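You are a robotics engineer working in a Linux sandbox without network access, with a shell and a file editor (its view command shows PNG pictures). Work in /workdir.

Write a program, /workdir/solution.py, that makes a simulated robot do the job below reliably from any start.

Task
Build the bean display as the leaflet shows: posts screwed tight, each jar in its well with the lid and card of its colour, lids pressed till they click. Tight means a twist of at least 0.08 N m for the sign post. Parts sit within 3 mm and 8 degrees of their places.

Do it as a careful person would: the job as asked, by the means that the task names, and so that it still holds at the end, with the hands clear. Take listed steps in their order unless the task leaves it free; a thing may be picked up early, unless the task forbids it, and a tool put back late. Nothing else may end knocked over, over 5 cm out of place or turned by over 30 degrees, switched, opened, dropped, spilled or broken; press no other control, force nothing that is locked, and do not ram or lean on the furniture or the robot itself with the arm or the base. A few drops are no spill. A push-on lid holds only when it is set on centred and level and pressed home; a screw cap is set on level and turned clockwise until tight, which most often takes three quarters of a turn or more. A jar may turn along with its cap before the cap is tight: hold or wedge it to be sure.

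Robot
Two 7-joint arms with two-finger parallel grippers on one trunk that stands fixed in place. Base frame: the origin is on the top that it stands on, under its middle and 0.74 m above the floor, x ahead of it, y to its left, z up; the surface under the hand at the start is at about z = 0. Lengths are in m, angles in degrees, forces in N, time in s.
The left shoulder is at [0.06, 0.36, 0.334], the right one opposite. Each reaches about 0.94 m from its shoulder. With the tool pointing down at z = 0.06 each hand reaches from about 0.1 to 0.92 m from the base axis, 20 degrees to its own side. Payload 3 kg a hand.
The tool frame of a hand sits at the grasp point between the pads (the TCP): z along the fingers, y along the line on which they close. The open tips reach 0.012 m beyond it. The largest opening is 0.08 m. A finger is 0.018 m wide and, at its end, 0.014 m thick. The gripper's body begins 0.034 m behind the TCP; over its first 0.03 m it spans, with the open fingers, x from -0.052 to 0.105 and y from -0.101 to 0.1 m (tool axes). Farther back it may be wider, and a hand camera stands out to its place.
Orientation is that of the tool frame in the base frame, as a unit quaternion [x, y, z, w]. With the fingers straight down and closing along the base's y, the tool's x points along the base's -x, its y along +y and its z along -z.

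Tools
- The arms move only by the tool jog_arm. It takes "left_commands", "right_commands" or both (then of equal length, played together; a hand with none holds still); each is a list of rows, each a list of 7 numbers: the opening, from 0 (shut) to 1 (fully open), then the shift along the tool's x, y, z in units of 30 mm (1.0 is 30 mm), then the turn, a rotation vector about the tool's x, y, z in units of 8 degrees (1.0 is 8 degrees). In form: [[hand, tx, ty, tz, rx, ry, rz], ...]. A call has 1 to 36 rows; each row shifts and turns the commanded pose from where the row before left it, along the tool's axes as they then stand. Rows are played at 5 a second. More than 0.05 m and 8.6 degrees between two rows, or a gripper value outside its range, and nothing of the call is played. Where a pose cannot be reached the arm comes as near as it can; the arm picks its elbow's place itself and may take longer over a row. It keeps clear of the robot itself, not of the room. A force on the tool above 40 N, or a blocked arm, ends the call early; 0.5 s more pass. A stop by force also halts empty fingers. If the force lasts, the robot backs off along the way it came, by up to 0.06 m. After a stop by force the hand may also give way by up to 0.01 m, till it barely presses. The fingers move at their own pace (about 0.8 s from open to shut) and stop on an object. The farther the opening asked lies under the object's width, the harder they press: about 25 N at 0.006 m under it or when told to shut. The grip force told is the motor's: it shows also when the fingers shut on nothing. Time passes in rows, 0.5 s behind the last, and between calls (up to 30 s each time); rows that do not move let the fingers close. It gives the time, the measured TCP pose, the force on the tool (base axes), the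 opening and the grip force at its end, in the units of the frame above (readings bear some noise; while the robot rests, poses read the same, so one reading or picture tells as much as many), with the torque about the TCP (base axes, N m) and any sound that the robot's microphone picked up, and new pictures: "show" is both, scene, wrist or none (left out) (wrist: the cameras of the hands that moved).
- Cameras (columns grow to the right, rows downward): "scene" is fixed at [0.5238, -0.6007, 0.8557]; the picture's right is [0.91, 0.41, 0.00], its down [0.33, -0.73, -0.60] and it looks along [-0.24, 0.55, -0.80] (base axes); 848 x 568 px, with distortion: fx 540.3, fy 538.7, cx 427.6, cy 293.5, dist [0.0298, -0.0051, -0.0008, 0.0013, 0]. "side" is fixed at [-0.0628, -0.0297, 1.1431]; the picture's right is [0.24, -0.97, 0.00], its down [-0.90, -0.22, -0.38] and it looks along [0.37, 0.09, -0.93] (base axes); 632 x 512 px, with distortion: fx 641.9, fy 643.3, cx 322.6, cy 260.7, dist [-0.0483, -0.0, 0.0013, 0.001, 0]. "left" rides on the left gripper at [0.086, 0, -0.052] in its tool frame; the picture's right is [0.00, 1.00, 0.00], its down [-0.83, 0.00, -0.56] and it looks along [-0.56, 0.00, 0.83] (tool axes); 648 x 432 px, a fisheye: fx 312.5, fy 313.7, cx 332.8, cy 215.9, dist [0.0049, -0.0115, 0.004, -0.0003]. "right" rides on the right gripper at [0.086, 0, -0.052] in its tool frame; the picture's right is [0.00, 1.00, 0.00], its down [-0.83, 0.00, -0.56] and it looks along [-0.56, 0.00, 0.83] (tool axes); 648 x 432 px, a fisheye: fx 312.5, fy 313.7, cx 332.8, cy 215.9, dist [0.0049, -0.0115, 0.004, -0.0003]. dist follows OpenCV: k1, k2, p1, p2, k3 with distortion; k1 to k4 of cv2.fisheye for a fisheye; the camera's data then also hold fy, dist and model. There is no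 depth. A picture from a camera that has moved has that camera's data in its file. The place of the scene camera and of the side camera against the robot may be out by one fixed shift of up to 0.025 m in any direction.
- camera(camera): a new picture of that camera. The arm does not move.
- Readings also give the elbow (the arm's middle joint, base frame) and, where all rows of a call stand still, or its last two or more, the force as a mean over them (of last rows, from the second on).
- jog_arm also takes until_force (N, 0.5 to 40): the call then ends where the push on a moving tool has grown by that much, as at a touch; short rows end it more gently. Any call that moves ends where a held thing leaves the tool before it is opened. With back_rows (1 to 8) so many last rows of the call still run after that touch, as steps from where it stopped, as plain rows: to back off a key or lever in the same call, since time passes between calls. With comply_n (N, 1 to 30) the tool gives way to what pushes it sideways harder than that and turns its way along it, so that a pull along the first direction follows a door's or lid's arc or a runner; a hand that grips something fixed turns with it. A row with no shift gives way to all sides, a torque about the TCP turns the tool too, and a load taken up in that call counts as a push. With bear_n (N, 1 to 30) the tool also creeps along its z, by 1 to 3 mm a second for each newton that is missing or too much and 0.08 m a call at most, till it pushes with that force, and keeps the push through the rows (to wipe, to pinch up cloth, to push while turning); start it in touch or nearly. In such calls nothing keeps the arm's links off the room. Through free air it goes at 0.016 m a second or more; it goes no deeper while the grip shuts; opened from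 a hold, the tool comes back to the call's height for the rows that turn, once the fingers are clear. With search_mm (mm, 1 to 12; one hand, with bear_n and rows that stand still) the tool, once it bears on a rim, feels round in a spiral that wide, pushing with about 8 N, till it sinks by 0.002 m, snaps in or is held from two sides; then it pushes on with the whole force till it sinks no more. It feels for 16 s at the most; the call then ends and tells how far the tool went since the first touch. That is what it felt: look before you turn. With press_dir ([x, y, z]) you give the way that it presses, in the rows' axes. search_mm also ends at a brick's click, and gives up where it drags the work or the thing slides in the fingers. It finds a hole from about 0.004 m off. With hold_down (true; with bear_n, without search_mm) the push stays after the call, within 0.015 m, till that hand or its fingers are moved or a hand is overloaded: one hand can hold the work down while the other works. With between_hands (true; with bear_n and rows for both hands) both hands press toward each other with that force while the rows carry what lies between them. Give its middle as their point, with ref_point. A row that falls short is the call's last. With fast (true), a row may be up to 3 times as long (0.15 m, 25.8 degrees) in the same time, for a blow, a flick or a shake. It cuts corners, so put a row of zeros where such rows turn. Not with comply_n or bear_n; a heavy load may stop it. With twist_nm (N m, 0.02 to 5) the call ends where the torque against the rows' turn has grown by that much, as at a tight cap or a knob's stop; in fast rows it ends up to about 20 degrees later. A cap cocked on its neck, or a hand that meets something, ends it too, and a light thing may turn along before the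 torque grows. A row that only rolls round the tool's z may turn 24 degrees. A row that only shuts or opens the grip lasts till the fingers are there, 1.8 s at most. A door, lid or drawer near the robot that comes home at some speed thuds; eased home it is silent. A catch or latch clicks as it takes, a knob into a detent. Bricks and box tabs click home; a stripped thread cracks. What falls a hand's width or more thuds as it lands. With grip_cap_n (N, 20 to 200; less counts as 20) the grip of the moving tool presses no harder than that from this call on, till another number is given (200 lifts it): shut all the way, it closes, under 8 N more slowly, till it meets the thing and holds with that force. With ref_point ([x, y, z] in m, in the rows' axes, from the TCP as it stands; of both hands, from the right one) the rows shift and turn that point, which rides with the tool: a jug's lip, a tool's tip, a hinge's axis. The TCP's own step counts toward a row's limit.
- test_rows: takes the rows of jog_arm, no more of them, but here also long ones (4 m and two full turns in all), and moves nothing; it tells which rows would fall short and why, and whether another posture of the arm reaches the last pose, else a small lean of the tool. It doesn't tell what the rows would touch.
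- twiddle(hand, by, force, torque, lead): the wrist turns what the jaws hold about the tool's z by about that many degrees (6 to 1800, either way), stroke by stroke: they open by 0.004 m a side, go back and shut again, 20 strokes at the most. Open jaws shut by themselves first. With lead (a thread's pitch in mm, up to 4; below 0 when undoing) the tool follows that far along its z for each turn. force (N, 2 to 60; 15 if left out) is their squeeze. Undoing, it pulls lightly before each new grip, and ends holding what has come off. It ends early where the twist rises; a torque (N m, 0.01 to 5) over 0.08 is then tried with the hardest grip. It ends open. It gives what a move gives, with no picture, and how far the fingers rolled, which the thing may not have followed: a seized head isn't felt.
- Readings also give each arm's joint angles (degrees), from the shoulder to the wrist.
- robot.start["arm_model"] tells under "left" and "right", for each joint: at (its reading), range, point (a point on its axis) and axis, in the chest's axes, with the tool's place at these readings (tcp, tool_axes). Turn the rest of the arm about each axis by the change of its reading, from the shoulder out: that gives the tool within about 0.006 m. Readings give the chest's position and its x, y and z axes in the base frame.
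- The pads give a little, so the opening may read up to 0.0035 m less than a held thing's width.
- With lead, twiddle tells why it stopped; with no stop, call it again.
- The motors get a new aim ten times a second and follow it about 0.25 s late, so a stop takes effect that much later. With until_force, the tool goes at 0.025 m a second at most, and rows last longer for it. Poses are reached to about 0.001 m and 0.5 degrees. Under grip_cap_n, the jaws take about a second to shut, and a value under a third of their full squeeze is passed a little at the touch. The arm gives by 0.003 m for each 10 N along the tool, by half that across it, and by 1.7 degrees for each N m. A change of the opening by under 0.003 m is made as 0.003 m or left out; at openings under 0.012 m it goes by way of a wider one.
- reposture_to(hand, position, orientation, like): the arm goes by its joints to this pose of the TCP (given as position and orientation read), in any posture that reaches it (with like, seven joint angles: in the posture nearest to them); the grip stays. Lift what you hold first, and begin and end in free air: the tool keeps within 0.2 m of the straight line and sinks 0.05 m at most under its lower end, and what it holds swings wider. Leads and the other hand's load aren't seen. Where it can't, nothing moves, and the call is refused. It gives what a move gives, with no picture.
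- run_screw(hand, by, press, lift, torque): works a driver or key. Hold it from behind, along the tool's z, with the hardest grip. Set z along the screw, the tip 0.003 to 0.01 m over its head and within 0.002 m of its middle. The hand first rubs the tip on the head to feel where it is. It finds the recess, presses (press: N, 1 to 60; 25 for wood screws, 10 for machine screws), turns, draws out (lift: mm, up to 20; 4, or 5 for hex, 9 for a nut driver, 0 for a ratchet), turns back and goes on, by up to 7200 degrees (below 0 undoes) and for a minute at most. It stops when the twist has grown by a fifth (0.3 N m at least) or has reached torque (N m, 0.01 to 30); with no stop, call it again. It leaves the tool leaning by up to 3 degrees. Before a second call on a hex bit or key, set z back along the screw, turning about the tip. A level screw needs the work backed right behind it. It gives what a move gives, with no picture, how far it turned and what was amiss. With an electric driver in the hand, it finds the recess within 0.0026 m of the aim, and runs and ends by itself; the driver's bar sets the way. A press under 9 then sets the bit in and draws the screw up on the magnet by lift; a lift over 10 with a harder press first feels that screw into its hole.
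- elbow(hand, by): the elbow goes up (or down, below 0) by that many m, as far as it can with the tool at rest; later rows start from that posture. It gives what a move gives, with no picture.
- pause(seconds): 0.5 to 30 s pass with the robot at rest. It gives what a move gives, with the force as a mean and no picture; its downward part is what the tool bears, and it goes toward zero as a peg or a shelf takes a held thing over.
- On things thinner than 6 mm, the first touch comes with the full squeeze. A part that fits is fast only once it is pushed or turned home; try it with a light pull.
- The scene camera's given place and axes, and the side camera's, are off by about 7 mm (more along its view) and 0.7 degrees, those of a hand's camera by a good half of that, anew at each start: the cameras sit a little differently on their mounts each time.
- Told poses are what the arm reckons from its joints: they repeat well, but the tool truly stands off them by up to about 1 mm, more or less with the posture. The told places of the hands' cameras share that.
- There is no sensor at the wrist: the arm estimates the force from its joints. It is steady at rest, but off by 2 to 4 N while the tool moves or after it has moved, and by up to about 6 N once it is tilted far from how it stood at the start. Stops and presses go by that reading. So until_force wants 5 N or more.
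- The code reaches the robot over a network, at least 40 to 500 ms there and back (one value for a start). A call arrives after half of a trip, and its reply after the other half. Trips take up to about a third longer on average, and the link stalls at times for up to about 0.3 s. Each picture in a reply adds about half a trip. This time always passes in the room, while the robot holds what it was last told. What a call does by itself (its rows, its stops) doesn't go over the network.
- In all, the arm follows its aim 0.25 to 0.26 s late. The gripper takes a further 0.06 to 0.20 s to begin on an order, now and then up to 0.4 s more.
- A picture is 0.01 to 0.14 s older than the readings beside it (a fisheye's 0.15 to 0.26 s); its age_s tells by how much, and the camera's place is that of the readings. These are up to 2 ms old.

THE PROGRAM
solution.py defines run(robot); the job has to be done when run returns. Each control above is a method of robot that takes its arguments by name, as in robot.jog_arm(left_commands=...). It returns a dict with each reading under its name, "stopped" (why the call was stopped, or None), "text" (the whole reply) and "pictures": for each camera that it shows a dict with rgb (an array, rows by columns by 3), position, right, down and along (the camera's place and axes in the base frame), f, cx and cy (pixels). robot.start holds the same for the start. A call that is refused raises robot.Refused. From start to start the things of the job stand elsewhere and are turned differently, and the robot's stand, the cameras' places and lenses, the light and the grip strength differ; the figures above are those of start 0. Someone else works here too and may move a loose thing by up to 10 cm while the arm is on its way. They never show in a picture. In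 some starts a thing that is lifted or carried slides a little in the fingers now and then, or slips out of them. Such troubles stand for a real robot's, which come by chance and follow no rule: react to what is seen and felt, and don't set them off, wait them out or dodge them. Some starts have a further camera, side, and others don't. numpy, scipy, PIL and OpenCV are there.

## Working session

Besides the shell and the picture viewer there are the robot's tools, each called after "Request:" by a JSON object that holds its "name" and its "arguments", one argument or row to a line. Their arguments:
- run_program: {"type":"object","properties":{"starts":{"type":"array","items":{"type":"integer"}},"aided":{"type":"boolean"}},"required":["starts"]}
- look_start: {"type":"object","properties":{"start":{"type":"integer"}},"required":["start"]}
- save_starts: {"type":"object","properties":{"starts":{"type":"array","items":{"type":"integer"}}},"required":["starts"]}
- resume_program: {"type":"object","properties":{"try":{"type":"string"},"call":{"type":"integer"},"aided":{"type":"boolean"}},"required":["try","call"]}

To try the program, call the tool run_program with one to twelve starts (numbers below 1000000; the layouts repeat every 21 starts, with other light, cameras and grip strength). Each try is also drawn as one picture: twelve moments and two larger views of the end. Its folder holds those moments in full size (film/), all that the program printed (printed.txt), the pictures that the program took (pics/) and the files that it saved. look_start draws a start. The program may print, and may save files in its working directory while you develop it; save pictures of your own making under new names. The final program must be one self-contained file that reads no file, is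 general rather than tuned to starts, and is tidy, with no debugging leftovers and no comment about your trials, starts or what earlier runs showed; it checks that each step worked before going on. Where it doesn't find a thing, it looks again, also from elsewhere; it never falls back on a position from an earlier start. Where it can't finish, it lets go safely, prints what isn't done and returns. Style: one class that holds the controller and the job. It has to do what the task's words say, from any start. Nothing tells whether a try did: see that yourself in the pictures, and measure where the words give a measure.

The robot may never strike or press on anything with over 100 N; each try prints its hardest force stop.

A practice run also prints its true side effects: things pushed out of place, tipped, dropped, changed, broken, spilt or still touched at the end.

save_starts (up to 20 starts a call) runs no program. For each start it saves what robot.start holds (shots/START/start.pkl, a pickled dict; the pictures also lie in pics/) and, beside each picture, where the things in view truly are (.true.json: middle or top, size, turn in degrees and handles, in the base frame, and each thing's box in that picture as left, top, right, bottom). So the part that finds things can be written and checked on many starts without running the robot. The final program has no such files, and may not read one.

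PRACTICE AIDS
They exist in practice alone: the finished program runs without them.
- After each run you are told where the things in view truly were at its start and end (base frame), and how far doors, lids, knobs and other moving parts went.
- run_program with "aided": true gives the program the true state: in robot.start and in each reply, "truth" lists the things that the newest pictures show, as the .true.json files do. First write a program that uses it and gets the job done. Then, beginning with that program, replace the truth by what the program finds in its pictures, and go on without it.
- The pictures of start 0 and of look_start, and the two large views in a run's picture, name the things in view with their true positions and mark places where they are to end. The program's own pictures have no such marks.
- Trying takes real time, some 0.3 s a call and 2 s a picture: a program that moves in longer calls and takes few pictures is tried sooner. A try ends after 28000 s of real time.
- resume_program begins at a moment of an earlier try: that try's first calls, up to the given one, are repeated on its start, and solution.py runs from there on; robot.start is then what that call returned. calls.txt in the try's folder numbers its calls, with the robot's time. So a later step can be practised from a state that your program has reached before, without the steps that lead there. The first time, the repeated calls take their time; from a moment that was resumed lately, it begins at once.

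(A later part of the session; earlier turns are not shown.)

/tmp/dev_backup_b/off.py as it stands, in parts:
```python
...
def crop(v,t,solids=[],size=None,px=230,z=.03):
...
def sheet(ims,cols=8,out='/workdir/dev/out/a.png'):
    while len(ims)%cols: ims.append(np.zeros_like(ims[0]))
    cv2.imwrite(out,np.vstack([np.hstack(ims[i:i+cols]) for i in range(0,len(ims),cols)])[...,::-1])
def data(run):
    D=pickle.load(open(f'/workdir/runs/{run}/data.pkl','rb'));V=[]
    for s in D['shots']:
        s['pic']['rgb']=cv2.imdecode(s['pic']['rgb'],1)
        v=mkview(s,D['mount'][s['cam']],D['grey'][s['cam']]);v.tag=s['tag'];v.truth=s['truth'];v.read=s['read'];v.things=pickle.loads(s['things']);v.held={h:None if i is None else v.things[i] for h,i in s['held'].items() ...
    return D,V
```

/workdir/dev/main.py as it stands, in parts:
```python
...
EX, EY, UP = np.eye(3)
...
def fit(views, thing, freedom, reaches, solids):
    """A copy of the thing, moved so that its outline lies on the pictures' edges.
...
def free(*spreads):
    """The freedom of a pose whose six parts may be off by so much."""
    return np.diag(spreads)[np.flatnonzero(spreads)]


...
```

View /workdir/dev/out/a.png

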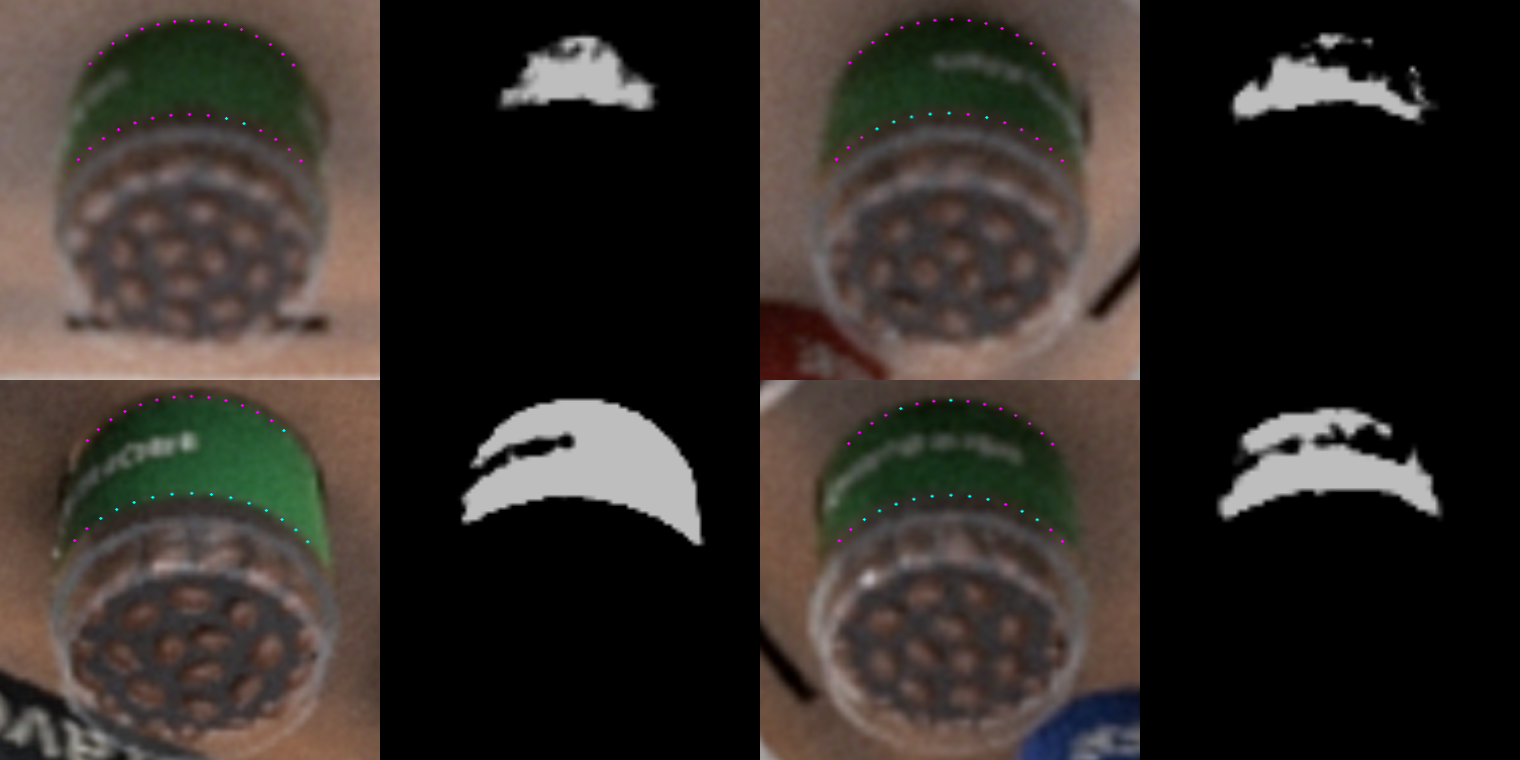

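View /workdir/dev/out/b.png

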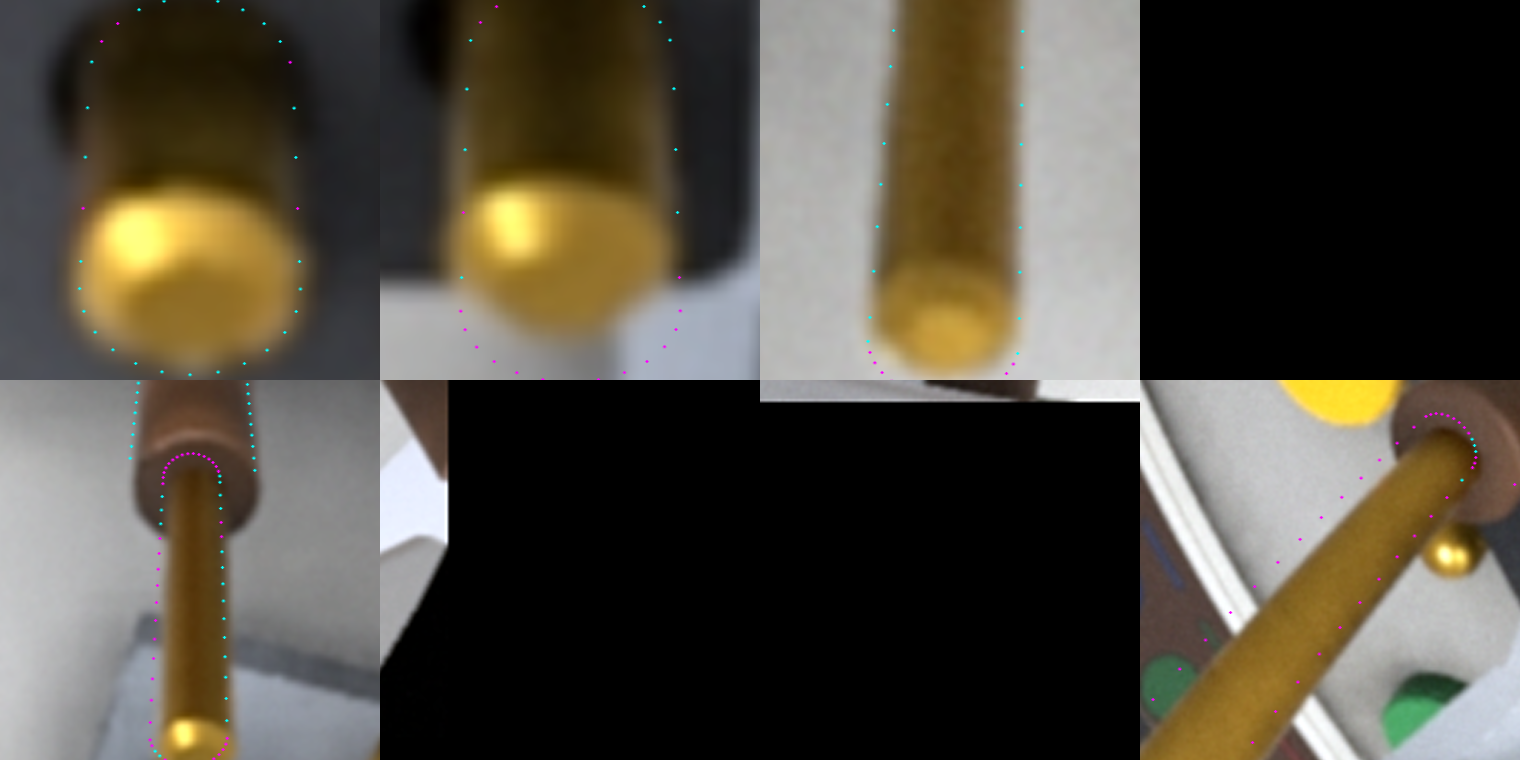

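```bash
cd /workdir/dev; cat > t.py <<'E'
from off import *
ims=[]
for run in ('027_start39','027_start29','027_start38','027_start36'):
    D,V=data(run)
    for i,v in enumerate(V):
        t=v.held[v.hand]
        if t is not None and t.kind=='finial':
            s=fit([v],t,free(.002,.002,.002,0,0,0),(8,4,2.5,2),[]);print(run,i,s.match,(s.p-t.p)*1000,[ (u['centre'],u['tilt']) for u in v.truth if 'finial' in u['name']],(s.p+.013*UP)*1000)
            ims.append(crop(v,s,[],.02,380,.013))
sheet(ims,4)
E
python3 t.py
```

```text
027_start39 70 0.7882136966673461 [ 0.39 -1.37 -0.97] [([0.402, -0.168, 0.013], 0), ([0.299, 0.095, 0.222], 0)] [299.13  92.73 221.33]
027_start39 73 0.5445575950046381 [ 0.31 -0.13  0.95] [([0.302, -0.236, 0.223], 0), ([0.298, 0.095, 0.181], 0)] [ 302.39 -236.39  223.15]
027_start29 69 0.7389438641653919 [0.22 0.72 0.34] [([0.441, -0.1, 0.013], 0), ([0.299, -0.185, 0.222], 0)] [ 299.39 -184.52  222.44]
027_start29 72 0.6894363695564417 [-0.31  0.59  0.24] [([0.299, 0.144, 0.222], 0), ([0.299, -0.185, 0.181], 0)] [299.12 145.14 221.93]
027_start38 71 0.7313205157791174 [-0.04  1.03 -0.15] [([0.298, 0.144, 0.223], 0), ([0.274, 0.424, 0.013], 0)] [298.26 146.01 222.55]
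027_start38 74 0.49326880493849334 [-0.17  0.26  0.39] [([0.297, 0.145, 0.181], 0), ([0.298, -0.186, 0.222], 0)] [ 297.9  -185.2   222.79]
027_start36 76 0.7289153639912491 [-0.08  0.91  0.06] [([0.525, 0.46, 0.013], 0), ([0.298, -0.034, 0.222], 0)] [297.89 -32.38 222.37]
027_start36 79 0.41369534487429727 [ 0.08  0.68 -0.05] [([0.298, 0.297, 0.222], 0), ([0.298, -0.035, 0.181], 0)] [298.09 297.25 222.35]
```

View /workdir/dev/out/a.png

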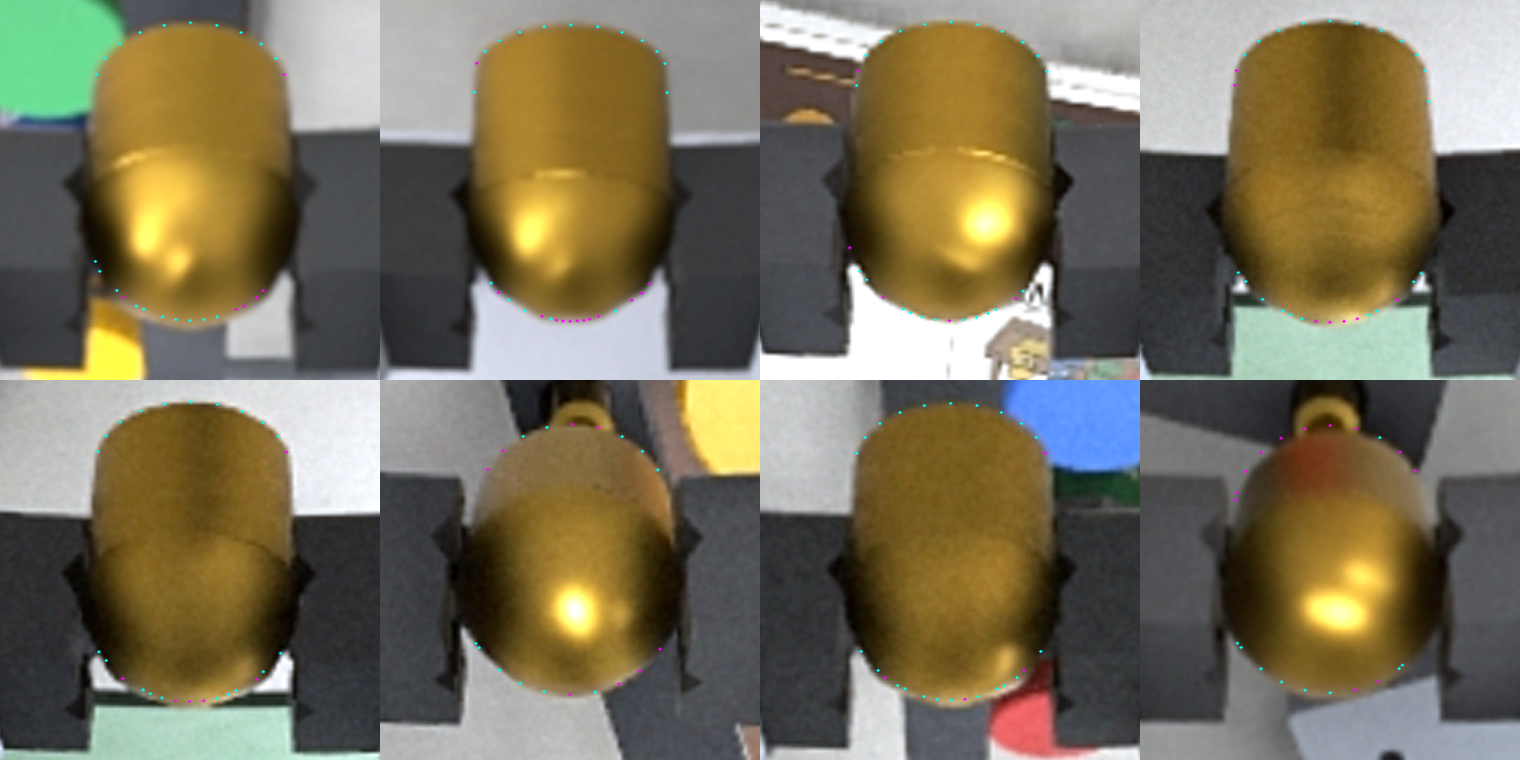

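```bash
cd /workdir/runs; grep -H '== post' 027*/log.txt | grep -v 'pitch 0' | cut -c1-170; sed -n '/== post/,/== .* jar/p' 027_start32/log.txt | cut -c1-170 | head -40; grep -B8 -A8 '40 N' 027_start38/log.txt | cut -c1-170; sed -n '/== post/,/== .* jar/p' 027_start28/log.txt | grep 'twiddle\|rolled\|track_b' | cut -c1-150
```

```text
027_start32/log.txt:-- ckpt 91 == post [385. 462.  18.] -> [299.6 293.9  28. ] left pitch -15 grip [ -0.  -0. 136.] cost 5.0 t=272 cpu=31
027_start36/log.txt:-- ckpt 71 == post [452.9 356.2  18. ] -> [298.2 295.7  28.1] right pitch -15 grip [ -0.  -0. 136.] cost 3.9 t=242 cpu=20
027_start39/log.txt:-- ckpt 73 == post [277.  234.3  18. ] -> [ 298.9 -235.3   27.9] right pitch -15 grip [ -0.  -0. 136.] cost 4.2 t=256 cpu=21
-- ckpt 71 == post [397.8 403.3  18. ] -> [298.7 -34.7  28. ] left pitch 0 grip [  0.   0. 136.] cost 1.0 t=153 cpu=29
      #21 confirms post m0.82 c1.00 d[ 0.8 -0.1  0. ] r[0. 0. 0.]
      #22 track_base base m0.99 c0.27 d[ 1.1 -0.4  0. ] r[0.   0.   0.13]
      #22 sight_load post m0.87 c0.84 d[ 0.8 -0.8 -0.5] r[-0.04  0.13  0.  ]
      #22 sight_load post m0.88 c0.84 d[ 0.8 -0.8 -0.5] r[-0.01  0.14  0.  ]
   [86] jog_arm left stopped in row 11 (left hand): FORCE [299.6 -34.7 166.7] [ 0.3 -0.8  1.8]
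   [86] lower True off [ 0.4 -0.2  2.9] F [ 0.3 -0.8  1.8] w 0.0078
   [87] twiddle left the twist at the wrist rose to the torque asked for [299.8 -35.1 163.3] [-0.1 -0.2  0.2]
       {'clock': 256.3, 'fingers rolled': 1032.0, 'strokes': 8}
   [88] twiddle left the twist at the wrist rose to the torque asked for [299.8 -35.1 163.1] [ 0.3 -1.2 -0.5]
       {'clock': 267.4, 'fingers rolled': 2.0, 'strokes': 2}
      #23 track_base base m0.89 c0.95 d[-0.5 -0.9  0. ] r[ 0.    0.   -0.22]
      #23 sits post m0.97 c0.92 d[-2.7  0.4 -2.5] r[ 0.07  0.45 -0.  ]
-- ckpt 91 == post [385. 462.  18.] -> [299.6 293.9  28. ] left pitch -15 grip [ -0.  -0. 136.] cost 5.0 t=272 cpu=31
      #24 confirms post m0.90 c1.00 d[-0.1 -0.2  0. ] r[0. 0. 0.]
      #25 track_base base m0.91 c0.88 d[-0.3 -0.5  0. ] r[ 0.    0.   -0.11]
      #25 sight_load post m0.92 c0.84 d[-0.9 -0.5  0.2] r[ 0.08 -0.23 -0.02]
      #25 sight_load post m0.92 c0.84 d[-0.9 -0.5  0.2] r[ 0.08 -0.25 -0.02]
   [104] jog_arm left stopped in row 10 (left hand): FORCE [301.3 294.9 167.3] [-2.1 -0.7  1.2]
   [104] lower True off [-0.4  0.9  3.5] F [-2.1 -0.7  1.2] w 0.0081
      #26 track_base base m0.90 c0.90 d[ 0.7 -0.4  0. ] r[ 0.    0.   -0.16]
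      #26 sits post m0.93 c1.00 d[-2.   0.3 -1.2] r[-0.18 -1.18 -0.  ]
   SITS FALSE
      #28 confirms post m0.62 c1.99 d[0.9 1.3 0. ] r[0. 0. 0.]
   RELOCATE post True [0.9 1.3 0. ]
      #29 confirms post m0.70 c1.00 d[-4.1 -0.8  0. ] r[0. 0. 0.]
   [122] twiddle right the twist at the wrist rose to the torque asked for [300.8 294.  161.3] [ 0.2 -0.8  2.1]
       {'clock': 404.7, 'fingers rolled': 1061.0, 'strokes': 8}
   [123] twiddle right the twist at the wrist rose to the torque asked for [301.  294.7 161.4] [1.7 0.2 0.2]
       {'clock': 416.4, 'fingers rolled': 2.0, 'strokes': 2}
      #30 track_base base m0.99 c0.26 d[-0.   1.6  0. ] r[ 0.    0.   -0.03]
-- ckpt 125 == blue jar [ 86.5 144.5   0. ] -> [259.3  87.6  14. ] right pitch 15 grip [-0. -0. 43.] cost 1.4 t=420 cpu=40
-- ckpt 302 == green card [ 259.4 -271.2    5. ] -> [208.8  22.2  14.1] left pitch 0 grip [  0. -22.  49.] cost 4.6 t=820 cpu=53
      #54 confirms green card m0.99 c1.00 d[ 0.2 -0.2  0. ] r[0.   0.   0.02]
      #55 track_base base m0.97 c0.22 d[-0.4  0.2  0. ] r[0.   0.   0.03]
      #55 sight_load green card m0.92 c0.48 d[ 0.4 -0.7  0.5] r[-0.2  -0.01 -0.02]
      #55 sight_load green card m0.92 c0.48 d[ 0.4 -0.5  0.9] r[-0.23 -0.01 -0.01]
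   [316] lower True off [ 0.3 -0.4  7.3] F [-0.2 -0.6  1.8] w 0.003
      #56 track_base base m0.86 c0.40 d[-0.3  0.5  0. ] r[ 0.    0.   -0.02]
      #56 sits green card m0.93 c1.00 d[-0.1  0.1  0. ] r[-0.04  0.22 -0.07]
   [324] jog_arm left stopped in row 12 (left hand): the force on the tool passed its limit at 40 N (the readings are from after the stop) [208.1  23.2  72. ] [-0.5  1.2 
   press_home True top 60.1
-- ckpt 325 == blue card [ 317.8 -349.9    5. ] -> [207.5 -61.1  14.1] left pitch 0 grip [  0. -22.  49.] cost 4.8 t=866 cpu=55
      #57 confirms blue card m0.98 c1.00 d[ 0.2 -0.2  0. ] r[0.   0.   0.12]
      #58 track_base base m0.83 c0.16 d[ 0.2 -0.3  0. ] r[0.   0.   0.03]
      #58 sight_load blue card m1.00 c0.46 d[ 0.2 -0.2 -0. ] r[ 0.04 -0.02 -0.04]
      #58 sight_load blue card m1.00 c0.46 d[0.2 0.4 0.3] r[ 0.7  -0.03 -0.03]
   [341] lower True off [-0.2  0.1  6.9] F [-0.8  0.3  2.9] w 0.003
      #59 track_base base m0.63 c0.28 d[0.2 0.1 0. ] r[0. 0. 0.]
      #20 track_base base m0.97 c0.96 d[-0.   0.2  0. ] r[ 0.    0.   -0.14]
   [69] twiddle left the twist at the wrist rose to the torque asked for [297.8  -3.7 164. ] [-0.7 -0.1  0.8]
       {'clock': 206.4, 'fingers rolled': 1048.0, 'strokes': 8}
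   [70] twiddle left the twist at the wrist rose to the torque asked for [297.8  -3.7 163.8] [-0.3 -0.1  1.1]
       {'clock': 217.4, 'fingers rolled': 2.0, 'strokes': 2}
      #21 track_base base m0.88 c0.95 d[0.  0.7 0. ] r[0.   0.   0.38]
      #23 track_base base m0.84 c0.84 d[-0.   0.2  0. ] r[0.   0.   0.01]
       {'clock': 305.1, 'fingers rolled': 970.0, 'strokes': 6}
   [89] twiddle left the twist at the wrist rose to the torque asked for [ 300.9 -333.4  164.2] [-0.9  0.2  0.6]
       {'clock': 328.3, 'fingers rolled': 87.0, 'strokes': 3}
   [90] twiddle left the twist at the wrist rose to the torque asked for [ 300.9 -333.2  164. ] [-0.4  0.1  0.9]
       {'clock': 338.9, 'fingers rolled': 2.0, 'strokes': 2}
      #24 track_base base m0.89 c0.67 d[0.8 0.1 0. ] r[0.   0.   0.29]
```

```bash
cd /workdir && wc -l dev/p*.py && cat build.sh dev/build.sh 2>/dev/null
```

```text
  365 dev/p1_geom.py
  351 dev/p2_vision.py
  264 dev/p3_motion.py
  155 dev/p4_look.py
   78 dev/p5_plan.py
  279 dev/p6_handle.py
  204 dev/p7_job.py
    4 dev/p9_run.py
   21 dev/plantest.py
 1721 total
#!/bin/bash
# build.sh [experiment.py]  (experiment gets dev/e_head.py in front)
cd /workdir; cat dev/p[0-8]_*.py > dev/main.py
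if [ -n "$1" ]; then cat dev/main.py dev/e_head.py dev/e_lib.py $1 > solution.py; else cat dev/main.py dev/p9_*.py > solution.py 2>/dev/null; fi
python3 -m py_compile solution.py
```

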